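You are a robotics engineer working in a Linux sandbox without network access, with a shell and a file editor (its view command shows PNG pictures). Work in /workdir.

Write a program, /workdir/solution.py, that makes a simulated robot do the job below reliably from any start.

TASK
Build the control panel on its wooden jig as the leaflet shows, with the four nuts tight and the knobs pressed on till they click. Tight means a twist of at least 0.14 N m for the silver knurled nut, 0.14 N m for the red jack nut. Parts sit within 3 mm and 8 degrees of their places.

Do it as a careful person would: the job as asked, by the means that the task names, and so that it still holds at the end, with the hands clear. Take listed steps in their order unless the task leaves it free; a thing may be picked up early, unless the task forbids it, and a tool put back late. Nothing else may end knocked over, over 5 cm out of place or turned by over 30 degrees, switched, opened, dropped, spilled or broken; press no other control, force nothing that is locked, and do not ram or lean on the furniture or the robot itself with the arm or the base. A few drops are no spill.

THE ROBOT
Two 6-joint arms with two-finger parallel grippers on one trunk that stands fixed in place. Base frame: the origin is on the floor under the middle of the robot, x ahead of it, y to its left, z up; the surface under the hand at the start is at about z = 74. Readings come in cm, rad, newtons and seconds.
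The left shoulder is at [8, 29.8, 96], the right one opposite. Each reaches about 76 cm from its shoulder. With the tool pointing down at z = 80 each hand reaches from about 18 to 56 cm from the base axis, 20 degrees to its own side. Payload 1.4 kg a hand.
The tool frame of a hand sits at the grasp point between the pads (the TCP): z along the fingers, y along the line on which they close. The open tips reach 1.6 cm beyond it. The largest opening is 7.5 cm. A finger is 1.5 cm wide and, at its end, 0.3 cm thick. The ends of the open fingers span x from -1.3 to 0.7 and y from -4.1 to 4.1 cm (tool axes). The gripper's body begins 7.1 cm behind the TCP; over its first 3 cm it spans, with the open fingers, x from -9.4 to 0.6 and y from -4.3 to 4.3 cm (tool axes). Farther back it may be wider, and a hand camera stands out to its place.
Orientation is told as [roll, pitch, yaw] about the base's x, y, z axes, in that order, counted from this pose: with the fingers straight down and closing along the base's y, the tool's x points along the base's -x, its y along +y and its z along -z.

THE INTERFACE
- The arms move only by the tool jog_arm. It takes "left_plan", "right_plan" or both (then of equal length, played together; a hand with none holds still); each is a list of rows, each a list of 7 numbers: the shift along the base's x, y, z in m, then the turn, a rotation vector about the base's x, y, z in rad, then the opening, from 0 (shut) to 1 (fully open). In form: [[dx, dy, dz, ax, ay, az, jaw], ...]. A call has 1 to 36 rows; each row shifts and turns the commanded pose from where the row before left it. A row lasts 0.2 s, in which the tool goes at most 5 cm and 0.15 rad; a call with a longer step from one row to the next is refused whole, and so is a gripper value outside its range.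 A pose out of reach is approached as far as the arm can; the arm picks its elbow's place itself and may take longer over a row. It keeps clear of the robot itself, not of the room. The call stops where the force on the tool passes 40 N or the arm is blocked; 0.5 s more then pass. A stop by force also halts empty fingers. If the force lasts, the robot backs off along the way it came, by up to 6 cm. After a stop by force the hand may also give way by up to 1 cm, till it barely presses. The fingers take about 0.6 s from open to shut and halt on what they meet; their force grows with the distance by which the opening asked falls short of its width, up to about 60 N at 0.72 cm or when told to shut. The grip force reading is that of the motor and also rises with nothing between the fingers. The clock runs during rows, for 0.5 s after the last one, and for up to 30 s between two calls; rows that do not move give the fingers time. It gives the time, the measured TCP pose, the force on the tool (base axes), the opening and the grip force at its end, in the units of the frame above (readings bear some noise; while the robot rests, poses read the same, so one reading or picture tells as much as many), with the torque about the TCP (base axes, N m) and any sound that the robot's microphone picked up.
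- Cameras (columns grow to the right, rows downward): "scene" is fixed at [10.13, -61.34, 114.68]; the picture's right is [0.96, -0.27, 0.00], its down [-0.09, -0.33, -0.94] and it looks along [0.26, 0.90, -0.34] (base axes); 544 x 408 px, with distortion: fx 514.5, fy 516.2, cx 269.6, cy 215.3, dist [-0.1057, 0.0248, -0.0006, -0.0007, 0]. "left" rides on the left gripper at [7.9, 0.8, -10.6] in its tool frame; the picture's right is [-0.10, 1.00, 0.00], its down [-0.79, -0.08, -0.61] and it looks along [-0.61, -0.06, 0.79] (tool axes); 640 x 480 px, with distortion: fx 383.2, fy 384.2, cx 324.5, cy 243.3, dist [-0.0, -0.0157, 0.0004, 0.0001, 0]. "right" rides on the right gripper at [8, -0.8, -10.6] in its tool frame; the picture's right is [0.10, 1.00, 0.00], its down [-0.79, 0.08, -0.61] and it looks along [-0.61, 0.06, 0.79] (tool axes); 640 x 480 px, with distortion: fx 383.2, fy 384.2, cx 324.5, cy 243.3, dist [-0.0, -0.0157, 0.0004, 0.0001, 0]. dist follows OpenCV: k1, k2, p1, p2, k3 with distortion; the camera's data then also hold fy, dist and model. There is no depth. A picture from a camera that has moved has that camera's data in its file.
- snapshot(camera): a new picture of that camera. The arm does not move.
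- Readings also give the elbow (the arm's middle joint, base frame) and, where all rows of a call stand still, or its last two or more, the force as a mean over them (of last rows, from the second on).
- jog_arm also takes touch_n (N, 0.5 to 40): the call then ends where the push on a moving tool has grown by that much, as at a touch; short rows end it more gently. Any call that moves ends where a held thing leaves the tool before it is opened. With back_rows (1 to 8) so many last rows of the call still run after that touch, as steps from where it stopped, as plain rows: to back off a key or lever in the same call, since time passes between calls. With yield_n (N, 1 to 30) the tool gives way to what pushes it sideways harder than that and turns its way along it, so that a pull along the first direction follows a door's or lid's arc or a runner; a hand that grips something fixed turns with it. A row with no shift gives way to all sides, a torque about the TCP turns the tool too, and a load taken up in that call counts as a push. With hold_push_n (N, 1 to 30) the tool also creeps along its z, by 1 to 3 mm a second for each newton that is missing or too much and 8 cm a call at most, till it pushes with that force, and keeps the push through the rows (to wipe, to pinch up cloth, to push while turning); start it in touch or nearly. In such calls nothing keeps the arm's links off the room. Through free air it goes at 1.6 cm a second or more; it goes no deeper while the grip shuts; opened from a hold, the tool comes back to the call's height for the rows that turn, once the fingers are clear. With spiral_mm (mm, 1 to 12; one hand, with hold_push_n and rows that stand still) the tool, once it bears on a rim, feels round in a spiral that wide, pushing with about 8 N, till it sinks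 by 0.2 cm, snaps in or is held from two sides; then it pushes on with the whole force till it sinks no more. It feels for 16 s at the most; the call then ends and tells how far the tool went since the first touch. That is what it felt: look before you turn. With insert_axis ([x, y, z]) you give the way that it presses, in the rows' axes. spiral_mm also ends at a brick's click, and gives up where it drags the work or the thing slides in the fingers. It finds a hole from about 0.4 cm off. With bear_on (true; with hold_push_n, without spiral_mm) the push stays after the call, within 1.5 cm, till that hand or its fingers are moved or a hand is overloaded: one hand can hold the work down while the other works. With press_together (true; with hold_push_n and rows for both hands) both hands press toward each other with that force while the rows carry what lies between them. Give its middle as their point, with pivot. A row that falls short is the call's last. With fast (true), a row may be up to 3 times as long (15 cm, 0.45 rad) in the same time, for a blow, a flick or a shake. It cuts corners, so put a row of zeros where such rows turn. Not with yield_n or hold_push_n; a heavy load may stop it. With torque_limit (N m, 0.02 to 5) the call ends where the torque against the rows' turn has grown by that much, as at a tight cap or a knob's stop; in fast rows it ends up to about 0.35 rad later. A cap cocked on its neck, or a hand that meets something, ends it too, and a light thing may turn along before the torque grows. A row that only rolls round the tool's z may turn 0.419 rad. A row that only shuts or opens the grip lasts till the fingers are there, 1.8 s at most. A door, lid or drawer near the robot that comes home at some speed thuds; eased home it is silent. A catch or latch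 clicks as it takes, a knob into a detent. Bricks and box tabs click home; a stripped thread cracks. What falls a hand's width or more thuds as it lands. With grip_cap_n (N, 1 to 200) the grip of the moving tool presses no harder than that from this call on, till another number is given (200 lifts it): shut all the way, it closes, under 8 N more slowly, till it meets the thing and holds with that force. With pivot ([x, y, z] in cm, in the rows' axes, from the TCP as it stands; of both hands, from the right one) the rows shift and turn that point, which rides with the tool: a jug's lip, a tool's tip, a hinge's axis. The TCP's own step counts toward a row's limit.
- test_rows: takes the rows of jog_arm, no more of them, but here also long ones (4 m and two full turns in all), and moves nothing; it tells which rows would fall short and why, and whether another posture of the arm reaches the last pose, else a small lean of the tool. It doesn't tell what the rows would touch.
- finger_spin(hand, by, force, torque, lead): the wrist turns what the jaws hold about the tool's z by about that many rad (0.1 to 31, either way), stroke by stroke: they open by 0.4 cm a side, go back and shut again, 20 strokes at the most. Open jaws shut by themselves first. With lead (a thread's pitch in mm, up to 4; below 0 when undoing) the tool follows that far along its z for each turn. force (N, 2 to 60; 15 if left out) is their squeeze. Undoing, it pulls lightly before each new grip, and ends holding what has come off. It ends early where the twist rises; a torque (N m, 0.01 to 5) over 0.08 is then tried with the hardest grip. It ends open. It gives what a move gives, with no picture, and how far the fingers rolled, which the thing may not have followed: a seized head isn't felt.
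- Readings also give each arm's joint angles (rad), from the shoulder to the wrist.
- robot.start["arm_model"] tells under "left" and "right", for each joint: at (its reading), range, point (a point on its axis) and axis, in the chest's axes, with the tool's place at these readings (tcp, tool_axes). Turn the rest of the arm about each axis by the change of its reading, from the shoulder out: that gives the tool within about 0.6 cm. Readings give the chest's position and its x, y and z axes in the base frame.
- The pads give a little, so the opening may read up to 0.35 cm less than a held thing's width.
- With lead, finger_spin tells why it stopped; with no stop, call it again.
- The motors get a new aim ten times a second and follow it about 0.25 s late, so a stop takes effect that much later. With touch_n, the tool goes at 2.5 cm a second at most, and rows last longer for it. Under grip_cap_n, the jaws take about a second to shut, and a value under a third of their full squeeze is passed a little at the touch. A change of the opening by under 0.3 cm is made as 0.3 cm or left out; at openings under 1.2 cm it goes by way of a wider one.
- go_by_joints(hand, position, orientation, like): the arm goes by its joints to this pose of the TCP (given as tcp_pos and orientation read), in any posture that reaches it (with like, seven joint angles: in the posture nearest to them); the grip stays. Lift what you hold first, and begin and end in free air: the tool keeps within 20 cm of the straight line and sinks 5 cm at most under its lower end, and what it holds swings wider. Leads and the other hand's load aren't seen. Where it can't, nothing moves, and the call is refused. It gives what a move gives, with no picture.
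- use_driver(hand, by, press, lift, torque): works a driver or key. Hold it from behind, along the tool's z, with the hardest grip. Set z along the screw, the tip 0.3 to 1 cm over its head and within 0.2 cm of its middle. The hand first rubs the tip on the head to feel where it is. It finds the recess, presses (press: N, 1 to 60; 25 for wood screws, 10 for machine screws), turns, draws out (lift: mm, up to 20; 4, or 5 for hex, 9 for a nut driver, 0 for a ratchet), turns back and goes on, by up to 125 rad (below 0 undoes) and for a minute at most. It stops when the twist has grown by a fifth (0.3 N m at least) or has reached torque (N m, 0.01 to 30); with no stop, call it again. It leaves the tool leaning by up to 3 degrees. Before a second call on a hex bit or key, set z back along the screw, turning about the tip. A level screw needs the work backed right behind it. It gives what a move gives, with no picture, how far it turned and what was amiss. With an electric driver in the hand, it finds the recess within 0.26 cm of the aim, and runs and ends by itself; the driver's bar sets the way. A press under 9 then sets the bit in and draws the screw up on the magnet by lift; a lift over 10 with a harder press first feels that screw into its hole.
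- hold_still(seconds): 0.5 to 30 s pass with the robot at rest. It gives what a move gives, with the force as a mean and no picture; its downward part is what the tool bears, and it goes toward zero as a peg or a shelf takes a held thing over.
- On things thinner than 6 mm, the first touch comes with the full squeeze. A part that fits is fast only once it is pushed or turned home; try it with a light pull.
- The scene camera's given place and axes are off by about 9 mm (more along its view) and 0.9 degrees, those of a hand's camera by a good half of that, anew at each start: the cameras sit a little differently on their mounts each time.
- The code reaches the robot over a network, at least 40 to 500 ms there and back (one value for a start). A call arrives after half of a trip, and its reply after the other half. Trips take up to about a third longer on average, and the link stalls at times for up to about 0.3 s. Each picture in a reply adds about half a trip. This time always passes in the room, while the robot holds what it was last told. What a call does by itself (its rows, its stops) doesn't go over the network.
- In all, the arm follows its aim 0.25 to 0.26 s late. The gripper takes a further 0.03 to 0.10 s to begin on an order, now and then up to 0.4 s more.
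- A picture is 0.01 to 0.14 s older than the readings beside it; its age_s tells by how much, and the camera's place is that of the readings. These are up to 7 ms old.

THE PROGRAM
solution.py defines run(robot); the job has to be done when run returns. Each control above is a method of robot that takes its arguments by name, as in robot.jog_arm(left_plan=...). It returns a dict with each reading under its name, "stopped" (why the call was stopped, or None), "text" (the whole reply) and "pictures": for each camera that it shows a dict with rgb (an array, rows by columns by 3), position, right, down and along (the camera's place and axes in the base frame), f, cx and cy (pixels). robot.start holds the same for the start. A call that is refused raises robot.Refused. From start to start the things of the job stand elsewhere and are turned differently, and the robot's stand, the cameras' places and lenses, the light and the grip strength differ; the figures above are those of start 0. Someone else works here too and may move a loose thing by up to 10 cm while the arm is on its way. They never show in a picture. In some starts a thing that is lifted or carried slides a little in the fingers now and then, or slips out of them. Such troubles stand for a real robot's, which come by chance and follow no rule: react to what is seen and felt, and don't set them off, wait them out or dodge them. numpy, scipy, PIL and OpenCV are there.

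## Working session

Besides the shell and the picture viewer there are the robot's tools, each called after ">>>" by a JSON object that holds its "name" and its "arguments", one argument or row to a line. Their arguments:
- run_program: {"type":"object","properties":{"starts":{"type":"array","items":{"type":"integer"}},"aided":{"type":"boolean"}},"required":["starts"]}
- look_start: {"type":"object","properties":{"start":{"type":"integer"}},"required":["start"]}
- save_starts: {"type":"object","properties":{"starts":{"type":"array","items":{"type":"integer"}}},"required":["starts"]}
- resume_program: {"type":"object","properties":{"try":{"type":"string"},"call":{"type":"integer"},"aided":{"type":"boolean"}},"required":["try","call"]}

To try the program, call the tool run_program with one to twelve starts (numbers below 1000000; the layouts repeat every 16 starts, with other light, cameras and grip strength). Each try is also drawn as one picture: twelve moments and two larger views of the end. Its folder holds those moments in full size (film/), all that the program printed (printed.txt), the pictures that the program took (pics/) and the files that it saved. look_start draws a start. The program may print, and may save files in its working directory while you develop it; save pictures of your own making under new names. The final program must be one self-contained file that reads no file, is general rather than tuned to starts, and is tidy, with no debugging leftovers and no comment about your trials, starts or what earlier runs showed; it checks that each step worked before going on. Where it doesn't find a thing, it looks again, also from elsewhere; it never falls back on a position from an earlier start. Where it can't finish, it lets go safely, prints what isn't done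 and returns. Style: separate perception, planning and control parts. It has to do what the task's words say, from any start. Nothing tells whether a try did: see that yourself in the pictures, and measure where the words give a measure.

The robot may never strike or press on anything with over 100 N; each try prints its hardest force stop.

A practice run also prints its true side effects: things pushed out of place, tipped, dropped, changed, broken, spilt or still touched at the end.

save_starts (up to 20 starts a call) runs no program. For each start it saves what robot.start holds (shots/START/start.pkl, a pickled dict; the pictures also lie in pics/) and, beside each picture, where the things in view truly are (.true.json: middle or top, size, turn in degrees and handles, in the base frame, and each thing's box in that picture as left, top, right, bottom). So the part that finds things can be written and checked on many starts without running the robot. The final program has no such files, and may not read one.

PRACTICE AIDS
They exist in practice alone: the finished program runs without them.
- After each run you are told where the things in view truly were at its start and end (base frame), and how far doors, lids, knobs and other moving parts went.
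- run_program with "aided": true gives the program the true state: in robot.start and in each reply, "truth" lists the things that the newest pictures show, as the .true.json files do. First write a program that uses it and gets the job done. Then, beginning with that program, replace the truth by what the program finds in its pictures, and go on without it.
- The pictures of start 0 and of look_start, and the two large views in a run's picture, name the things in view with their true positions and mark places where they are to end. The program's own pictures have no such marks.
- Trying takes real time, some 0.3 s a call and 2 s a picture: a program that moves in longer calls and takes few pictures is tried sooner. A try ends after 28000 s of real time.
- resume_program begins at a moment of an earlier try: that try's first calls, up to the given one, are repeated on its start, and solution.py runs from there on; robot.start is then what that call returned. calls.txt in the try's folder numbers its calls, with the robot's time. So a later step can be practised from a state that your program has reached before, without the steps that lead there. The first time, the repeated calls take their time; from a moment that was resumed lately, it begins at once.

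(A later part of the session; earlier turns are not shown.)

```bash
cd /workdir && cat src/60_planning.py src/65_grips.py
```

```text
# ======================================================================================
# Planning: room, ways and viewpoints
# ======================================================================================

LEAFLET_FOOT, LEAFLET_LEAN = 18.5, 0.49
NEIGHBOURS = Kind("neighbouring work", (Solid(0, TABLE, 0.6, (9.5, 10), (0.5, -36.3)),
                                        Solid(0, TABLE, 8.0, (25, 10), (0, 44))))
SHELF = Kind("robot's shelf", (Solid(0, 79.5, 86.0, (16.5, 60)),))
CLUTTER = Kind("whatever may have fallen on the jig", (Solid(2.0, TABLE, 4.5, tuple(JIG_HALF - 1)),))
TRAVEL_HEIGHT, TALLEST = 1.8, 10.5
TRAVEL_BEND = 0.5  # with a straighter elbow, the arm follows poorly
YAWS = np.radians(np.arange(-180, 180, 10))


def outline(low, high, spacing):
    """Points round a rectangle, its corners among them."""
    xs, ys = (np.linspace(a, b, 2 + int((b - a) / spacing)) for a, b in zip(low, high))
    return [(x, y) for x, y in product(xs, ys) if x in (xs[0], xs[-1]) or y in (ys[0], ys[-1])]


def hand_spheres(opening):
    """The hand as spheres (x, y, z, radius) in the tool's frame, padded more the farther from the tips.

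    They lie so close that a potentiometer's shaft can't pass between them.
    """
    spheres = [(8.6, 0, -11.6, 3.2), (-4.4, 0, -16.6, 5.5)]
    spheres += [(x, y, -7.1, 0.6) for x, y in outline((-9.4, -4.3), (0.6, 4.3), 1.1) + [(-7.5, 0), (-5, 0)]]
    spheres += [(x, y, -10.1, 0.6) for x, y in outline((-9.4, -4.3), (0.6, 4.3), 3.0)]
    for z in (1.6, 1.15, 0.6, 0.0, -0.7, -1.5, -2.3, -3.2, -4.1, -5.0, -6.0):
        back, thick = finger_section(z)
        spheres += [(x, side * (opening / 2 + y), z, 0.04 * (TIP - z)) for side in (1, -1)
                    for x, y in outline((back, 0), (FINGER_FRONT, thick), 0.9 + 0.07 * (TIP - z))]
    return np.array(spheres)


# What the robot keeps clear of itself, at the pose that it reads: camera, body and the open hand's outline.
GUARDED = np.array([(8.0, 0, -10.7), (-4.4, 0, -8.5)]
                   + [(-9.5, y, z) for y in (-5.7, 5.7) for z in (-4.5, -7, -10)]
                   + [(x, y * side, z) for side in (1, -1) for end in ((4.0, TIP), (4.3, -11))
                      for y, z in np.linspace((6.2, -5.2), end, 8) for x in (FINGER_FRONT, finger_section(z)[0])])


def guard_room(linkage, q):
    """How far the hand is from where the robot would stop it: at its shelf, or at its own upper arm."""
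    tools, places = linkage.forward(q)
    points = GUARDED @ np.swapaxes(tools[:, :3, :3], 1, 2) + tools[:, None, :3, 3]
    to_shelf = SHELF.solids[0].distance(points)
    lumps, upper_arm = points[:, :2] - places[:, None, 0], (places[:, 1] - places[:, 0])[:, None]
    part = np.clip((lumps * upper_arm).sum(-1, keepdims=True) / UPPER_ARM ** 2, 0, 1)
    to_arm = norm(lumps - part * upper_arm) - [8.4, 13.8]
    return np.min([to_shelf.min(1), to_shelf[:, 0] - 3.2, to_arm.min(1)], 0)


def thing_spheres(kind, held):
    """A held thing's outline as spheres in the tool's frame."""
    points = FIXED_EDGES[kind].points[::3]
    return np.c_[carry(held, points), np.zeros(len(points))]


class Bench:
    """What is known to be on the table."""

    def __init__(self):
        self.jig, self.rest = Thing(JIG), Thing(REST)
        self.fixed = [self.jig, self.rest, Thing(NEIGHBOURS)]
        self.shelf = Thing(SHELF)
        self.loose, self.fitted, self.unseen = [], [], []
        self.surveyed = False
        self.whim, self.chance = 0.0, np.random.default_rng(0)

    def varied(self, costs):
        """Costs with some chance in them, so that a new attempt differs from the one before."""
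        return costs + self.whim * self.chance.random(np.shape(costs))

    def things(self, but=()):
        return [thing for thing in self.fixed + self.loose + self.fitted if thing not in but]

    def missing(self):
        """The kinds of the parts that aren't accounted for, one entry a part."""
        return list((Counter(KIT) - Counter(thing.kind for thing in self.loose + self.fitted)).elements())

    def forget(self):
        self.loose, self.unseen, self.surveyed = [], [Thing(CLUTTER)], False

    def room(self, tools, spheres, but=(), enough=1.2):
        """For each tool pose, the least gap between the spheres and anything else; below 0 if they meet."""
        points = spheres[:, :3] @ np.swapaxes(tools[:, :3, :3], 1, 2) + tools[:, None, :3, 3]
        radii, height = np.broadcast_to(spheres[:, 3], points.shape[:2]), points[..., 2] - TABLE
        gaps = (LEAFLET_FOOT - points[..., 0]) * np.cos(LEAFLET_LEAN) + height * np.sin(LEAFLET_LEAN)
        gaps = np.minimum(gaps, self.shelf.distance(points)) - radii
        gaps[height - radii < -0.06] = -1
        low = height - radii < TALLEST + enough
        points, radii, low_gaps = points[low], radii[low], gaps[low]
        for thing in self.things(but) + self.unseen:
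            near = np.abs(points[:, 1] - thing.place[1]) < thing.kind.extent + radii + enough
            near[near] = np.abs(points[near, 0] - thing.place[0]) < thing.kind.extent + radii[near] + enough
            low_gaps[near] = np.minimum(low_gaps[near], thing.distance(points[near]) - radii[near])
        gaps[low] = low_gaps
        return np.minimum(gaps.min(1), enough)


def raised(tool, spheres, height):
    """Tool poses, lifted if need be till the spheres are above the height."""
    lowest = (tool[..., 2, :3] @ spheres[:, :3].T - spheres[:, 3]).min(-1) + tool[..., 2, 3]
    return pose(place=np.maximum(height - lowest, 0)[..., None] * UP) @ tool


def eased(linkage, start, end, step=3.8):
    """Joint rows from start to end that begin and finish gently."""
    for count in range(1, 200):
        part = np.linspace(0, 1, count + 1)
        way = start + (end - start) * (part - 0.12 * np.sin(2 * np.pi * part))[:, None]
        poses = linkage.forward(way)[0]
        steps = untwist(inverse(poses[:-1]) @ poses[1:])
        if norm(steps[:, :3]).max() < min(step, 0.8 * count) and norm(steps[:, 3:]).max() < 0.135:
            return way[1:]


def free_room(bench, arm, q, spheres, but=()):
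    """The room at each of these joint readings; below 0 also where the arm can't or won't go there."""
    room = np.minimum(guard_room(arm.linkage, q) + 0.3, bench.room(arm.calibration.forward(q)[0], spheres, but))
    return np.where(((q > JOINT_LOW) & (q < JOINT_HIGH)).all(1), room, -1)


def plan_way(bench, arm, goal, spheres, but=()):
    """Joint rows up, across and down to the goal, as low as leaves room; None if there is no way."""
    calibration, ends = arm.calibration, np.array([arm.q, arm.joints_for(goal[None])[0]])
    need, (low, high) = np.minimum(0.6, free_room(bench, arm, ends, spheres, but) - 0.1), calibration.limits
    for detour in (0, 1, 2):
        for height in TRAVEL_HEIGHT + np.array([0, 1.2, 2.4, 3.4, 5, 8]):
            tops = [raised(tool, spheres, height) for tool in (arm.tool, goal)]
            if detour:
                outward = [shift(x=np.clip(-4 - top[0, 3], -3 * detour, 3 * detour)) @ top for top in tops]
                tops = [tops[0], outward[0], outward[1], tops[1]]
            corners = np.clip(calibration.backward(np.array(tops), 0.0, TRAVEL_BEND), low + 0.03, high - 0.03)
            across = np.vstack([np.linspace(a, b, 2 + int(25 * np.abs(b - a).max())) for a, b in zip(corners, corners[1:])])
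            gone = np.abs(across[:, None] - ends).max(-1)
            if (free_room(bench, arm, across, spheres, but) > np.minimum(0.6, (need + gone).min(1))).all():
                corners = [ends[0], *corners, ends[1]]
                return np.vstack([eased(arm.linkage, a, b) for k, (a, b) in enumerate(zip(corners, corners[1:]))
                                  if k == len(corners) - 2 or np.abs(b - a).max() > 0.003])
    return None


def behind_shelf(bench, eyes, place):
    """For each place of the camera, whether the robot's shelf hides this place from it."""
    sight = place + np.linspace(0, 1, 20)[:, None] * (eyes[..., None, :] - place)
    return bench.shelf.distance(sight).min(-1) < 0.4


def viewpoints(bench, arm, target, distance):
    """Tool poses from which the camera has the target clear of the fingers, and what speaks against each."""
    yaws, tilts = (grid.ravel() for grid in np.meshgrid(YAWS, np.radians(np.arange(-10, 36, 5))))
    axes = hand_turn(yaws, tilts)
    eyes = target - distance * axes @ [-0.39, 0, 0.92]
    tools = pose(axes, eyes - axes @ arm.linkage.mount[:3, 3])
    q = arm.calibration.backward(tools)
    good = (arm.calibration.slack(q) > 0.05) & (tools[:, 2, 3] > TRAVEL_HEIGHT + 2)
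    good[good] = free_room(bench, arm, q[good], hand_spheres(FULL_OPENING)) > 1.0
    costs = 2 * tilts + 0.25 * np.abs(q[:, 5]) + np.abs(q[:, 4] - np.pi / 2)
    for nearer, weight in ((0, 3), (0.8, 1.5), (3, 0.4), (5.5, 0.4)):
        costs[good] += weight * behind_shelf(bench, eyes[good], target - [nearer, 0, 0])
    return tools[good], costs[good]


# ======================================================================================
# Planning: grips, transfers and strokes
# ======================================================================================

TILTS = np.radians(np.arange(-35, 46, 5))
TIP_HEIGHTS = {VOLUME: 0.7, TONE: 0.7, JACK: 0.7, SILVER_NUT: 0.1, RED_NUT: 0.1, KNOB: 0.55}
LIFT = 4.5
FIRST_STROKE = 8  # steps of YAWS


@dataclass
class Grips:
    """Tool poses in a thing's frame; those in one column differ only by the thing's symmetry."""
    poses: np.ndarray
    costs: np.ndarray
    width: float
    opening: float
    least_room: float = 0.1
    depths: tuple = (0.0,)  # how much lower to reach, try by try


@dataclass
class Transfer:
    """How a thing gets from where it is to its goal in one grip."""
    cost: float
    arm: object
    grips: Grips
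    grip: np.ndarray  # the tool's pose in the thing's frame
    way_out: np.ndarray
    goal: np.ndarray = None
    final: bool = False


def round_grips(yaws, tilts, height, back=0.0):
    """Tool poses about an upright thing's axis, the lowest corner of the tips at this height."""
    yaws, tilts = np.broadcast_arrays(yaws, tilts)
    axes, x = hand_turn(yaws, tilts), np.minimum(0.5 * tilts - 0.05 + back, FINGER_FRONT)
    corner = np.maximum((FINGER_FRONT - x) * np.sin(tilts), (FINGER_BACK[0][0] - x) * np.sin(tilts))
    return pose(axes, (height + corner)[..., None] * UP - x[..., None] * axes[..., 0] - TIP * axes[..., 2])


def tilt_costs(tilts):
    return 2.5 * tilts ** 2 + 0.6 * np.maximum(-tilts, 0)


def edge_grips(frame, least_depth):
    """Pinches across the plate, reaching as far below its top as the table or the jig lets them."""
    grips, costs = [], []
    for y, wanted, yaw in product((0.3, -1.1, 1.1, -2.2, 2.2), (0.6, 0.4), (np.pi / 2, -np.pi / 2)):
        tips = carry(frame, [(x, y + side, 0) for x in (-2.6, -1.8, 1.8, 2.6) for side in (-0.5, 0.5)])
        free = (tips[:, 2] - np.where(JIG.solids[0].beside(tips) < 0.3, 0, TABLE)).min()
        depth = np.clip(free, least_depth, wanted)
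        for tilt in np.radians([0, 10, 20, -10] if depth > 0.5 else [0]):
            grips.append(shift(y=y, z=-depth) @ round_grips(yaw, tilt, 0))
            costs.append(0.12 * abs(y - 0.3) + 2 * abs(tilt) + 0.6 - depth if free > depth - 0.1 else np.inf)
    return Grips(np.array([grips]), np.array(costs), PLATE.width, PLATE.width + 1.0, depths=(0.05, 0.2))


def hole_grips():
    """Pinches of the plate with a corner of each fingertip in one of two neighbouring holes."""
    grips, costs = [], []
    for y, yaw, tilt in product((0, 4.4, -4.4), (0, np.pi), np.radians([16, 20, 27, 35, 45, 55, -18, -23, -28, -35])):
        corner = FINGER_FRONT if tilt > 0 else FINGER_BACK[0][0]
        spot = upright((0, y, -PLATE_THICKNESS), yaw) @ shift(x=-0.15 * np.sign(tilt) * np.cos(2 * tilt))
        grips.append(spot @ pose(hand_turn(0, tilt)) @ shift(-corner, 0, -TIP))
        costs.append(0.3 * abs(y) + 3 * max(0.45 - abs(tilt), 0) + 0.1 * (tilt < 0))
    return Grips(np.array([grips]), np.array(costs), 3.6, 4.4 - FINGER_THICKNESS[0][0], depths=(0.15, 0.35))


def part_grips(kind, back=0.0, higher=0.0):
    """Grips round an upright part; `back` moves it toward the fingers' front edge."""
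    poses, costs = round_grips(YAWS[:, None], TILTS, TIP_HEIGHTS[kind] + higher, back), tilt_costs(TILTS)
    if kind.has_tab:
        tab_hidden = 0.35 * np.minimum(1 - np.cos(YAWS[:, None]), 1)
        poses, costs = poses.reshape(1, -1, 4, 4), (costs + tab_hidden).ravel()
    return Grips(poses, costs, kind.width, kind.width + 1.2)


def relay_grips(kind):
    """Grips that are good enough to move a part to a better place, the surest first."""
    yield part_grips(kind)
    for back, higher in ((0, 0.1), (0.3, 0.2), (0.7, 0.3)):
        yield replace(part_grips(kind, back, higher), opening=kind.width + 0.7, least_room=0.0)


def pinches_itself(kind, grips, width):
    """For each grip, whether the closing fingers would meet the part elsewhere than at this width."""
    back = inverse(grips)
    x, y, z = np.moveaxis(TIPPED_EDGES[kind].points @ np.swapaxes(back[:, :3, :3], 1, 2) + back[:, None, :3, 3], -1, 0)
    within = (x > finger_section(z)[0] - 0.15) & (x < FINGER_FRONT + 0.15) & (z < TIP + 0.15)
    return (within & (np.abs(y) > width / 2 + 0.03)).any(1)


def stray_grips(part):
    """Pinches across the broad bodies of a part that lies anyhow; those are best in which it can be stood up."""
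    for solid in (solid for solid in part.kind.solids if solid.radius > 0.8):
        leeway = max((solid.high - solid.low) / 2 - 0.4, 0)
        yaws, tilts, aside, past = np.array(list(product(YAWS, YAWS, {0, leeway, -leeway}, (0.45, 0.28, 0.15)))).T
        axes = hand_turn(yaws, tilts)
        grips = pose(axes, np.outer((solid.low + solid.high) / 2 + aside, UP) - (TIP - past)[:, None] * axes[..., 2])
        _, rolled, steep = (part.frame[2, :3] @ axes).T
        costs = (2.5 * np.abs(tilts - np.clip(tilts, TILTS[0], TILTS[-1])) + 0.4 * np.abs(tilts) + 1.5 * (0.45 - past)
                 + np.abs(aside) + 1.5 * np.abs(rolled) + (1 + steep) + 0.4 * (solid.high - solid.low < 0.5))
        good = (steep < -0.68) & (np.abs(rolled) < 0.6)
        good[good] = ~pinches_itself(part.kind, grips[good], 2 * solid.radius)
        for gap, extra in ((1.2, 0), (0.6, 0.5)):
            yield Grips(grips[good], costs[good] + extra, 2 * solid.radius, 2 * solid.radius + gap, 0.0)


def visit_costs(bench, arm, tools, opening, but, way_out, least_room=0.1):
    """What speaks against coming down to these tool poses; infinite where arm or hand don't fit."""
    stops = pose(place=np.array([0, 0.2, 0.5, 1])[:, None] * np.asarray(way_out)[..., None, :]) @ tools[..., None, :, :]
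    q = arm.calibration.backward(stops)
    slack = arm.calibration.slack(q).min(-1)
    room, good = np.full(slack.shape, -1.0), slack > 0.03
    if good.any():
        room[good] = free_room(bench, arm, q[good].reshape(-1, 6), hand_spheres(opening), but).reshape(-1, 4).min(1)
    costs = (0.04 / np.clip(slack, 0.03, 0.4) + 0.25 / np.clip(room, 0.1, 1.0)
             + 0.3 * np.abs(q[..., 0, 4] - np.pi / 2) + 0.05 * np.abs(q[..., 0, 5]))
    return np.where(room > least_room, costs, np.inf)


def worst_on_stroke(costs, steps):
    """For each yaw (the first axis), the worst cost met on a clockwise stroke from there."""
    return np.max([np.roll(costs, k, 0) for k in range(steps + 1)], 0)


def plan_transfer(bench, arms, thing, start, grips, goal, touched=()):
    """The best way to take a thing from start to goal, or None.

    A final goal comes with the things that the tips may touch there.
    """
    costs, picks, plans = bench.varied(grips.costs), start @ grips.poses, []
    slanted = picks[..., :3, 2] * LIFT / np.minimum(picks[..., 2:3, 2], -0.5)
    beneath = [bench.jig, *touched] if start[2, 3] > -0.8 else []
    for arm in arms:
        puts = visit_costs(bench, arm, goal @ grips.poses, grips.opening, [thing, *touched], 3 * UP)
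        if thing.kind in NUTS and touched:
            puts = worst_on_stroke(puts, FIRST_STROKE)
        for way_out, extra in ((np.broadcast_to(LIFT * UP, slanted.shape), 0), (slanted, 0.3)):
            takes = visit_costs(bench, arm, picks, grips.opening, [thing, *beneath], way_out, grips.least_room)
            eyes = way_out + (picks @ arm.linkage.mount)[..., :3, 3]
            takes += 0.8 * behind_shelf(bench, eyes, start[:3, 3] - [0.5, 0, 0])
            total = takes.min(0) + puts.min(0) + costs + extra
            k = total.argmin()
            take, put = takes[:, k].argmin(), puts[:, k].argmin()
            plans.append(Transfer(total[k], arm, grips, grips.poses[take, k], way_out[take, k],
                                  goal @ grips.poses[put, k] @ inverse(grips.poses[take, k]), bool(touched)))
            if total[k] < 2:
                break
    best = min(plans, key=lambda plan: plan.cost)
    return best if np.isfinite(best.cost) else None


def plan_strokes(bench, arms, kind, seat, touched):
    """The arm, its grip at the start of a stroke and the stroke's length, for turning a nut down."""
    grips, choices = round_grips(YAWS[:, None], TILTS, 0.22), []
    for arm in arms:
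        costs = visit_costs(bench, arm, seat @ grips, kind.width + 1.0, touched, 2.5 * UP) + bench.varied(tilt_costs(TILTS))
        for steps in range(5, 20):
            total = worst_on_stroke(costs, steps) + 18 / steps
            start = np.unravel_index(total.argmin(), total.shape)
            choices.append((total[start], arm, grips[start], steps * (YAWS[1] - YAWS[0])))
    best = min(choices, key=lambda choice: choice[0])
    return best[1:] if np.isfinite(best[0]) else None


def best_apart(places, costs, most, apart=4.0):
    """The indices of the cheapest places that aren't close to each other."""
    chosen, costs = [], costs.copy()
    while len(chosen) < most and np.isfinite(costs).any():
        chosen.append(costs.argmin())
        costs[norm(places - places[chosen[-1]]) < apart] = np.inf
    return chosen


def free_spots(bench, but):
    """Places on the table with room around them and within easy reach, the best first."""
    spots = np.array([(x, y, TABLE) for x in range(-16, 14) for y in range(-20, 21)], float)
    room = np.min([thing.distance(spots + 0.3 * UP) for thing in bench.things(but)], 0)
    ahead, beside, _ = carry(inverse(bench.shelf.frame), spots).T
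    costs = 0.6 * np.maximum(4.5 - room, 0) + 0.1 * np.maximum(np.abs(ahead - 37) - 3, 0) + 0.02 * np.abs(beside)
    return spots[best_apart(spots, np.where((room > 2.8) & (ahead > 25), costs, np.inf), 6)]


def blind_spots(bench, views, covers):
    """Places on the table that the views show poorly, the worst first."""
    spots = np.array([(x, y, TABLE + 0.8) for x in range(-18, 19) for y in range(-24, 25)], float)
    shown = sum(clearness(view, spots, covers) for view in views)
    wanted = (shown < 0.6) & (bench.jig.distance(spots) > 0.8) & (carry(inverse(bench.shelf.frame), spots)[:, 0] > 16)
    return spots[best_apart(spots, np.where(wanted, shown + 0.01 * norm(spots), np.inf), 7, 8.0)]


def plate_spots(bench, but):
    """Poses for the plate to lie in: those on its rest, and those where the mat has most room."""
    rim = thing_spheres(PLATE, shift(z=0.3))
    on_rest = [lying(PLATE, REST_TOP + (x, 0, 0), yaw) for yaw in (0, np.pi) for x in (0, 0.9, 1.5)]
    on_rest = [frame for frame in on_rest if bench.room(frame[None], rim, [*but, bench.rest])[0] > 0.3]
    x, y, yaw = np.array(list(product(range(-15, 14), range(-16, 17, 2), np.radians(np.arange(-90, 91, 30))))).T
    frames = lying(PLATE, np.c_[x, y, np.full(len(x), TABLE)], yaw)
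    fingers = np.array([(side * 2.6, 0, 0.9, 1.0) for side in (1, -1)])
    room = bench.room(frames, np.vstack([rim[::3], fingers]), but, 2.5)
    ahead = carry(inverse(bench.shelf.frame), frames[:, :3, 3])[:, 0]
    costs = 0.1 * np.maximum(np.abs(ahead - 40) - 5, 0) + 0.3 * np.abs(yaw) + 0.03 * np.abs(y) - room
    return on_rest, frames[best_apart(frames[:, :3, 3], np.where(room > 0.5, costs, np.inf), 10)]


def plan_plate(bench, arms, plate, goal, touched):
    """The plate's next move. It is best taken by its edges where it lies raised, and gets there by its holes."""
    def by_edges(start, least_depth):
        return plan_transfer(bench, arms, plate, start, edge_grips(start, least_depth), goal, touched)

    def by_holes(spots, least_depth):
        plans = [(plan_transfer(bench, arms, plate, plate.frame, hole_grips(), spot), by_edges(spot, least_depth))
                 for spot in spots if norm(spot[:3, 3] - plate.place) > 0.5]
        plans = [(relay.cost + onward.cost, relay) for relay, onward in plans if relay and onward]
        return min(plans, key=lambda plan: plan[0])[1] if plans else None

    on_rest, on_mat = plate_spots(bench, [plate])
    ways = [(by_edges, plate.frame, 0.4), (by_holes, on_rest, 0.4),
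            (by_edges, plate.frame, PLATE_THICKNESS), (by_holes, on_mat, PLATE_THICKNESS)]
    order = np.argsort(bench.varied(0.4 * np.arange(len(ways))))
    return next(filter(None, (way(*terms) for way, *terms in (ways[k] for k in order))), None)


def plan_relay(bench, arms, part):
    """A transfer to a place from which the part is easy to take, or None."""
    kind, spots = part.kind, free_spots(bench, [part])[:3]
    goals = [lying(kind, spot, yaw) for yaw in ((0, 1, -1, 2, -2, 3) if kind.has_tab else (0,)) for spot in spots
             if norm(spot - part.place) > 2]
    for grips in relay_grips(kind):
        if any(np.isfinite(visit_costs(bench, arm, part.frame @ grips.poses, grips.opening, [part], 0.1 * UP,
                                       grips.least_room)).any() for arm in arms):
            for goal in goals:
                plan = plan_transfer(bench, arms, part, part.frame, grips, goal)
                if plan:
                    return plan
    return None


def plan_fetch(bench, arms, things, goal, touched, fussy):
    """Which of these like things to take next, and how. If fussy, a poor grip is bettered by a relay."""
    if things[0].kind is PLATE:
        return things[0], plan_plate(bench, arms, things[0], goal, touched)
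    options = []
    for part in things:
        plan = plan_transfer(bench, arms, part, part.frame, part_grips(part.kind), goal, touched)
        options.append((plan.cost if plan else np.inf, part, plan))
        if options[-1][0] < 1.5:
            break
    for cost, part, plan in sorted(options, key=lambda option: option[0]):
        if cost > (2.0 + bench.whim if fussy else 99):
            plan = plan_relay(bench, arms, part) or plan
        if plan:
            return part, plan
    return things[0], None


def plan_rescue(bench, arms, part):
    """How to take up a stray part, or None."""
    options = [(np.inf, None)]
    for grips, arm in product(stray_grips(part), arms):
        costs = bench.varied(grips.costs) + visit_costs(bench, arm, part.frame @ grips.poses, grips.opening, [part],
                                                        LIFT * UP, grips.least_room)
        options += [(cost, Transfer(cost, arm, grips, grip, LIFT * UP)) for cost, grip in zip(costs, grips.poses)]
    return min(options, key=lambda option: option[0])[1]


def stood_up(kind, held, spot):
    """Poses in which the hand can hold a round part on a spot of the table."""
    frames = pose(hand_turn(YAWS[:, None], TILTS).reshape(-1, 3, 3) @ held[:3, :3])
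    lowest = (frames[:, 2, :3] @ rims(kind).T).min(1)
    frames[:, :3, 3] = spot - frames[:, :3, :3] @ kind.middle * [1, 1, 0] - np.outer(lowest, UP)
    return frames


def plan_put_down(bench, arm, kind, held, opening):
    """Where the thing in the hand can be put down in the grip that it has, as upright as may be; or None."""
    if kind is PLATE:
        frames = np.array([frame for frames in plate_spots(bench, ()) for frame in frames]).reshape(-1, 4, 4)
        costs = 2.0 * np.arange(len(frames))
    else:
        frames = np.array([stood_up(kind, held, spot) for spot in free_spots(bench, ())]).reshape(-1, 4, 4)
        costs = 5 * lean(frames) + np.linspace(0, 0.6, len(frames)) + 0.1 * np.abs(heading(frames))
    tools = raised(frames @ inverse(held), hand_spheres(opening), TABLE)
    costs += visit_costs(bench, arm, tools, opening, (), 3 * UP)
    return frames[costs.argmin()] if np.isfinite(costs).any() else None
```

```bash
cd /workdir && cat src/85_handling.py src/90_job.py
```

```text
# ======================================================================================
# Control: taking things and putting them down
# ======================================================================================

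GRIP_FORCES = {VOLUME: 25, TONE: 25, JACK: 25, PLATE: 30, SILVER_NUT: 30, RED_NUT: 30, KNOB: 45}
SURE, LIKELY = 0.55, 0.33  # the share of its edges that a thing has to show
CLEAR_OF_ALL = 5.5


class Handler(Worker):
    """Carries one thing at a time: `load` is that thing and `held` its pose in the tool's frame."""

    def __init__(self, robot):
        super().__init__(robot)
        self.load = self.held = self.wide = None
        self.last_touch, self.in_vain = np.zeros(3), []

    def covers(self, but=()):
        return [thing for thing in self.bench.things(but) if thing.kind is not NEIGHBOURS]

    def survey(self, wanted):
        """Finds the loose things anew; after a mishap from other places, and fallen ones of the wanted kind too."""
        bench, change = self.bench, min(self.bench.whim, 1.0)
        known, views = [] if bench.surveyed else bench.loose, []

        def search(new_views, heights):
            views.extend(new_views)
            bench.loose = list(known)
            plate = find_plate(views, self.covers() + [bench.shelf], heights) if PLATE in bench.missing() else None
            bench.loose += [plate] if plate else []
            bench.loose += search_table(views, self.covers() + [bench.shelf])

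        search(self.look_over(SURVEY + change * bench.chance.uniform(-3, 3, 3) * [1, 1, 0], 25 - 2 * change, change), NEAR_TABLE)
        if bench.missing():
            search(self.look_over(blind_spots(bench, views, self.covers(bench.loose) + [bench.shelf]), 21, change), NEAR_TABLE)
        if wanted in bench.missing() and change:
            places = [np.r_[self.last_touch[:2], -1.0], np.array([0, 5.0, 0]), np.array([0, -5.0, 0])]
            search([view for place in places for view in self.views_around(place, (21, 21, 21))], ANY_HEIGHT)
            for _ in range(bench.missing().count(wanted) if wanted is not PLATE else 0):
                bench.loose += self.hunt(wanted, views)
        bench.unseen, bench.surveyed = [], True

    def hunt(self, kind, views):
        """Looks closely at the places where a fallen part may be. Gives a list with the part, if it is found."""
        covers, found = self.covers() + [self.bench.shelf], []
        for place in stray_spots(kind, views, covers, self.last_touch, self.in_vain):
            views.extend(self.views_around(place))
            found.append(measure_stray(kind, place, views, covers))
            if found[-1][0] > 1.5:
                break
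            self.in_vain.append(place)
        _, part = max(found, key=lambda one: one[0], default=(0, None))
        return [part] if part else []

    def look_again(self, thing, view):
        """Measures a thing from close by. Tells whether it is there, and whether all is as it was known."""
        fit = measure_again(thing, view, self.covers([thing]))
        if fit.share() < (LIKELY if thing.is_stray else SURE):
            return False, False
        moved = norm(fit.frame[:3, 3] - thing.place)
        thing.frame = fit.frame if thing.is_stray else settled(thing.kind, fit.frame)
        newcomers = search_table([view], self.covers() + [self.bench.shelf])
        self.bench.loose += newcomers
        return True, moved < 0.6 and not newcomers

    def approach(self, thing, plan):
        """Brings the open hand above the thing; False if the plan has to be made anew."""
        def go_above():
            plan.arm.jaw = plan.grips.opening
            self.go(plan.arm, shift(*plan.way_out) @ thing.frame @ plan.grip)

        go_above()
        there, as_known = self.look_again(thing, plan.arm.look(self.covers()))
        if not there:
            for view in self.look_over([thing.place], 19, self.bench.whim):
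                there, as_known = self.look_again(thing, view)
            if not there:
                raise Mishap(f"the {thing.kind.name} is no longer where it was")
            go_above()
        return as_known

    def take_hold(self, thing, plan):
        """Grips the thing; False if the plan has to be made anew."""
        arm, grips = plan.arm, plan.grips
        if not self.approach(thing, plan):
            return False
        self.wide, self.last_touch = grips.opening, thing.place
        for depth in grips.depths:
            arm.come_down(thing.frame @ plan.grip, plan.way_out, depth)
            held = inverse(arm.tool) @ thing.frame
            held[1, 3] = inverse(plan.grip)[1, 3]
            if arm.grip(grips.width, GRIP_FORCES[thing.kind]):
                self.bench.loose.remove(thing)
                self.load, self.held = thing, held
                return True
            arm.set_jaw(self.wide)
        raise Mishap(f"the fingers missed the {thing.kind.name}")

    def pick(self, thing, plan):
        """Takes the thing up; False if the plan has to be made anew."""
        if not self.take_hold(thing, plan):
            return False
        self.out.move(shift(*plan.way_out) @ thing.frame @ plan.grip, step=1.0)
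        self.look_at_load()
        return True

    def sees_load(self):
        """Measures how the load sits in the fingers. Tells whether that worked."""
        arm, kind = self.out, self.load.kind
        if arm.opening < 0.5:
            raise Dropped(f"the {kind.name} has left the fingers")
        view = arm.look(self.covers() + [Thing(kind, arm.tool @ self.held)])
        fit = measure_held(kind, self.held, view, self.covers())
        if fit.share() > 0.42:
            self.held = inverse(view.tool) @ fit.frame
        return fit.share() > 0.3

    def look_at_load(self):
        if not self.sees_load():
            raise Mishap(f"the {self.load.kind.name} doesn't sit in the fingers as it should")

    def carry_to(self, frame):
        arm = self.out
        spheres = np.vstack([hand_spheres(arm.opening), thing_spheres(self.load.kind, self.held)])
        self.go(arm, frame @ inverse(self.held), spheres)

    def move_load(self, frame, step=0.3):
        self.out.move(frame @ inverse(self.held), step=step, touching=True)

    def height_over(self, frame):
        return (self.out.tool @ self.held)[2, 3] - frame[2, 3]

    def release(self, frame):
        """Leaves the load at this pose and draws back."""
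        arm, thing = self.out, self.load
        thing.frame, self.load, self.last_touch = frame, None, frame[:3, 3]
        self.bench.loose.append(thing)
        arm.set_jaw(self.wide)
        arm.move(shift(z=3) @ arm.tool, step=1.0)
        return thing

    def put_down(self, frame):
        self.carry_to(shift(z=2) @ frame)
        self.sees_load()
        self.out.come_down(raised(frame @ inverse(self.held), hand_spheres(self.wide), TABLE), UP, 0.08)
        return self.release(frame)

    def set_right(self, part):
        """Takes up a stray part and stands it on the table, or as nearly so as one grip allows."""
        plan = plan_rescue(self.bench, self.arms, part)
        if not plan:
            raise Mishap(f"the fallen {part.kind.name} can't be reached")
        if self.take_hold(part, plan):
            self.put_away()
            place = carry(part.frame, part.kind.middle)
            _, found = measure_stray(part.kind, place, list(self.views_around(place)), self.covers([part]), part.frame[:3, 2])
            if not found:
                raise Mishap(f"the {part.kind.name} has rolled away")
            part.frame = found.frame

    def fetch(self, kind, goal, touched):
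        """Takes up a thing of this kind in a grip that suits the goal. Gives the goal, turned as suits the grip."""
        bench, relays = self.bench, 0
        for _ in range(12):
            if not bench.surveyed:
                self.survey(kind)
            things = [thing for thing in bench.loose if thing.kind is kind and not thing.is_stray]
            strays = [thing for thing in bench.loose if thing.is_stray
                      and (thing.kind is kind or bench.jig.distance(thing.place[None])[0] < 3)]
            if strays:
                self.set_right(strays[0])
                continue
            if not things:
                raise Mishap(f"no {kind.name} is to be seen")
            thing, plan = plan_fetch(bench, self.arms, things, goal, touched, fussy=relays < 2)
            if not plan:
                raise Mishap(f"the {kind.name} can't be reached")
            if self.pick(thing, plan):
                if plan.final:
                    return plan.goal
                self.put_down(plan.goal)
                relays += 1
        raise Mishap(f"the {kind.name} can't be taken")

    def put_away(self):
        """Lifts the hand clear and puts down what it holds."""
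        arm = self.out
        over_jig = self.bench.jig.distance(arm.tool[None, :3, 3] * [1, 1, 0])[0] < 3
        with suppress(OutOfReach):
            arm.move(raised(arm.tool, hand_spheres(arm.opening), CLEAR_OF_ALL if over_jig else TRAVEL_HEIGHT), step=1.0)
        if self.load:
            frame = plan_put_down(self.bench, arm, self.load.kind, self.held, self.wide)
            if frame is None:
                raise Mishap(f"there is no room to put the {self.load.kind.name} down")
            self.put_down(frame)

    def recover(self):
        """Frees the hand after a mishap. Nothing on the table is sure any more."""
        arm = self.out
        if arm:
            if not self.load and arm.jaw == 0:
                arm.set_jaw(min(max(self.wide, arm.opening + 0.8), FULL_OPENING))
            self.put_away()
        self.bench.forget()


# ======================================================================================
# Control: the job
# ======================================================================================

IN_POCKETS = (VOLUME, VOLUME, TONE, JACK)
ON_THREADS = (SILVER_NUT, SILVER_NUT, SILVER_NUT, RED_NUT)
PLATE_SEAT = upright((POCKETS[0, 0], 0, 1.0))
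NUT_SEATS = upright(POCKETS * [1, 1, 0] + UP)
NUT_STARTS = {SILVER_NUT: 0.6, RED_NUT: 0.45}  # above the seat, where the thread takes
KNOB_SEATS = upright(POCKETS[:3] * [1, 1, 0] + 1.95 * UP)
INTO_POCKET = ((0.15, 0.04), (0.22, 0.08), (0.15, 0.3), (0.32, 0.04), (0.25, 0.3))
OVER_SHAFTS = ((0.15, 0.01), (0.25, 0.02), (0.35, 0.03), (0.45, 0.02))
OVER_BUSHES = ((0.1, 0.01), (0.16, 0.02), (0.22, 0.01), (0.3, 0.03))
OVER_SHAFT = ((0.18, 0.04), (0.28, 0.04), (0.38, 0.04), (0.48, 0.04))
TWIST, THREAD_PITCH = 0.26, 0.1
FIRM_PUSH = 28
ATTEMPTS = 9


class Builder(Handler):
    """The leaflet's steps."""

    def near(self, place):
        """The fitted things that the tips may come close to when working at this place."""
        return [thing for thing in self.bench.fitted if thing.kind is PLATE or norm(thing.place[:2] - place[:2]) < 1]

    def hover(self, frame):
        """Holds the load at this pose, measured anew."""
        self.out.move(shift(z=0.3) @ frame @ inverse(self.held), step=1.0)
        self.look_at_load()
        self.out.move(frame @ inverse(self.held))
        self.out.settle(frame @ inverse(self.held), 0.04, 3)

    def feel_round(self, frame, radius, rock):
        """Rubs the load round this pose, twice, rocking it about its axis."""
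        part = np.arange(1, 19) / 18
        sway = radius * np.sqrt(np.abs(np.sin(np.pi * part)))
        way = frame @ upright(np.c_[sway * np.cos(4 * np.pi * part), sway * np.sin(4 * np.pi * part), 0 * part],
                              rock * np.sin((6 if rock < 0.1 else 2) * np.pi * part))
        self.out.jog(self.out.joints_for(way @ inverse(self.held)), touching=True)

    def work_in(self, goal, rim, searches):
        """Lowers the load past a rim so high above the goal. Each search is a radius and a rocking angle."""
        def sinks():
            self.move_load(shift(z=rim - 0.7) @ goal, 0.25)
            return self.height_over(goal) < rim - 0.38

        for radius, rock in searches:
            self.hover(shift(z=rim + 0.22) @ goal)
            if sinks():
                return
            self.move_load(shift(z=rim - 0.2) @ goal)
            self.feel_round(shift(z=rim - 0.2) @ goal, radius, rock)
            if sinks():
                return
        raise Mishap(f"the {self.load.kind.name} doesn't go in")

    def see_at(self, kind, seat, views, heights):
        """The poses in which these views show a thing of this kind at or above the seat."""
        covers = [thing for thing in self.covers() if thing.kind is not kind or norm(thing.place - seat[:3, 3]) > 1.5]
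        fits = (measure_seated(kind, seat, view, covers, heights) for view in views)
        return (fit.frame for fit in fits if fit.share() > SURE)

    def left_at(self, kind, seat, heights):
        """The thing that an earlier attempt has left at or above this seat, if there is one."""
        frames = list(self.see_at(kind, seat, self.views_around(seat[:3, 3]), heights)) if self.bench.whim else []
        if len(frames) < 2:
            return None
        self.bench.loose, self.bench.unseen = [Thing(kind, mean_pose(frames))], []
        return self.bench.loose[0]

    def accept(self, thing, seat, tolerance=0.2):
        """Counts the thing as fitted once it is seen to be at its seat."""
        frames, views = [], chain([self.out.look(self.covers())], self.views_around(seat[:3, 3], (17, 19, 21)))
        for frame in self.see_at(thing.kind, seat, views, (0, 0.3)):
            frames.append(frame)
            if is_at(mean_pose(frames), seat, tolerance):
                self.bench.loose.remove(thing)
                self.bench.fitted.append(thing)
                thing.frame = seat
                return
        raise Mishap(f"the {thing.kind.name} isn't at its place")

    def seat_part(self, kind, k):
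        seat = upright(POCKETS[k])
        part = self.left_at(kind, seat, (0, 0.3, 0.6))
        if not part or not is_at(part.frame, seat):
            self.fetch(kind, seat, [self.bench.jig])
            self.carry_to(shift(z=2.4) @ seat)
            self.work_in(seat, POCKET_DEPTH, INTO_POCKET)
            part = self.release(seat)
        self.accept(part, seat)

    def mend_pockets(self):
        """Seats anew the parts that a mishap has moved in their pockets."""
        views = list(self.views_around(PLATE_SEAT[:3, 3], (23, 23, 23)))
        for part in list(self.bench.fitted):
            frames = list(self.see_at(part.kind, part.frame, views, (0, 0.3, 0.6)))
            if len(frames) >= 2 and not is_at(mean_pose(frames), part.frame, 0.25):
                self.bench.fitted.remove(part)
        for k, kind in enumerate(IN_POCKETS):
            if not self.near(POCKETS[k]):
                self.seat_part(kind, k)

    def lay_plate(self):
        if self.bench.whim:
            self.mend_pockets()
        plate = self.left_at(PLATE, PLATE_SEAT, (0, 0.3, 0.6))
        if not plate or not is_at(plate.frame, PLATE_SEAT):
            self.fetch(PLATE, PLATE_SEAT, [self.bench.jig])
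            self.carry_to(shift(z=3.6) @ PLATE_SEAT)
            self.work_in(PLATE_SEAT, 2.2, OVER_SHAFTS)
            self.work_in(PLATE_SEAT, 0.62, OVER_BUSHES)
            plate = self.release(PLATE_SEAT)
        self.accept(plate, PLATE_SEAT)

    def stroke(self, grip, start, length, sink=0.0, step=0.13, **options):
        """Turns the hand clockwise about a nut's axis. Gives how far it got and whether the twist stopped it."""
        arm, part = self.out, np.linspace(0, 1, int(abs(length) / step) + 2)[1:]
        way = start @ upright(np.outer(-sink * part, UP), -length * part) @ grip
        stopped = arm.jog(arm.joints_for(way), touching=True, **options)
        turned = -heading(inverse(start) @ arm.tool @ inverse(grip))
        return length / 2 + wrap(turned - length / 2), stopped

    def start_nut(self, kind, k):
        """Sets a nut on its thread and gives it a first turn."""
        start = shift(z=NUT_STARTS[kind]) @ NUT_SEATS[k]
        goal = self.fetch(kind, start, self.near(POCKETS[k]))
        self.carry_to(shift(z=2.6) @ goal)
        if kind is SILVER_NUT:
            self.work_in(goal, SHAFT_TOP - goal[2, 3], OVER_SHAFT)
        self.hover(shift(z=0.35) @ goal)
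        try:
            self.move_load(shift(z=-0.2) @ goal, 0.2)
            self.stroke(inverse(self.held), shift(z=-0.2) @ goal, 1.3, torque_limit=TWIST)
        finally:
            nut = self.release(start)
        return nut

    def tighten(self, nut, k):
        """Turns a nut down, stroke by stroke, till the twist stops two strokes in a row early. Tells whether it did."""
        seat = NUT_SEATS[k]
        plan = plan_strokes(self.bench, self.arms, nut.kind, seat, self.near(POCKETS[k]) + [nut])
        if not plan:
            raise Mishap("the nut can't be reached")
        arm, grip, length = plan
        arm.jaw = self.wide = nut.kind.width + 1.0
        self.go(arm, shift(z=2.5) @ seat @ grip)
        arm.look(self.covers())
        start, allowed = shift(z=0.1) @ seat, 2 * np.pi * (NUT_STARTS[nut.kind] / THREAD_PITCH + 4)
        arm.come_down(start @ grip, UP)
        early_stops, stopped = 0, False
        while early_stops < 2 and allowed > 0:
            if not arm.grip(nut.kind.width, 45):
                raise Mishap("the nut isn't on its thread")
            turned, stopped = self.stroke(grip, start, min(length, 1.2) if stopped else length, sink=0.1,
                                          step=0.06 if stopped else 0.13, torque_limit=TWIST)
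            early_stops = early_stops + 1 if stopped and turned < 0.6 else 0
            allowed -= max(turned, 0.5)
            arm.set_jaw(self.wide)
            self.stroke(grip, start @ upright((0, 0, 0), -turned), -turned)
            arm.settle(start @ grip, 0.1, 2)
        arm.move(shift(z=2.5) @ start @ grip, step=1.0)
        return early_stops >= 2

    def fit_nut(self, kind, k):
        """A nut that only spins is upside down; as a stray, it gets turned over before the next one is fetched."""
        nut = self.left_at(kind, NUT_SEATS[k], (0, 0.3, 0.6)) or self.start_nut(kind, k)
        if not self.tighten(nut, k):
            nut.frame = turned_over(kind, NUT_SEATS[k])
            nut = self.start_nut(kind, k)
            if not self.tighten(nut, k):
                raise Mishap("the nut doesn't get tight")
        self.accept(nut, NUT_SEATS[k])

    def push_home(self, goal):
        """Pushes the knob in the hand down till it clicks or the push is firm, and lets go of it."""
        arm = self.out
        try:
            for depth in np.arange(0.3, 2.6, 0.25):
                if arm.clicked or arm.force[2] > FIRM_PUSH:
                    break
                self.move_load(shift(z=-depth) @ goal)
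            self.move_load(goal)
        finally:
            knob = self.release(goal)
        return knob

    def press_again(self, knob, k):
        """Gives a firm push to a knob that is on its shaft already."""
        plan = plan_transfer(self.bench, self.arms, knob, knob.frame, part_grips(KNOB), knob.frame, self.near(POCKETS[k]))
        if not plan or not self.take_hold(knob, plan):
            raise Mishap("the knob on the shaft can't be gripped")
        self.out.clicked = False
        return self.push_home(KNOB_SEATS[k])

    def press_knob(self, k):
        knob = self.left_at(KNOB, KNOB_SEATS[k], (0, 0.35, 0.7, 1.05))
        if knob:
            knob = self.press_again(knob, k)
        else:
            goal = self.fetch(KNOB, KNOB_SEATS[k], self.near(POCKETS[k]))
            self.carry_to(shift(z=2.4) @ goal)
            self.out.clicked = False
            self.work_in(goal, SHAFT_TOP - goal[2, 3], OVER_SHAFT)
            knob = self.push_home(goal)
            if not self.out.clicked:
                raise Mishap("the knob didn't click")
        self.accept(knob, KNOB_SEATS[k], 0.3)

    def steps(self):
        yield "finding the jig", self.get_ready
        for k, kind in enumerate(IN_POCKETS):
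            yield f"{kind.name} in pocket {k + 1}", partial(self.seat_part, kind, k)
        yield "plate", self.lay_plate
        for k, kind in enumerate(ON_THREADS):
            yield f"{kind.name} at hole {k + 1}", partial(self.fit_nut, kind, k)
        for k in range(3):
            yield f"knob on shaft {k + 1}", partial(self.press_knob, k)

    def persist(self, step):
        """Does a step, anew and a little differently after each mishap. Tells whether it was done."""
        for attempt in range(ATTEMPTS):
            self.bench.whim = 0.25 * attempt
            try:
                if attempt:
                    self.recover()
                step()
                return True
            except Mishap as mishap:
                print(f"Mishap: {mishap}")
                if isinstance(mishap, Dropped):
                    self.load, self.last_touch = None, self.out.tool[:3, 3]
        return False

    def withdraw(self):
        self.recover()
        self.park()


def run(robot):
    builder = Builder(robot)
    undone = list(builder.steps())
    while undone and builder.persist(undone[0][1]):
        undone.pop(0)
    builder.persist(builder.withdraw if undone else builder.park)
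    print("Not done: " + ", ".join(name for name, _ in undone) if undone else "The control panel is built.")
```

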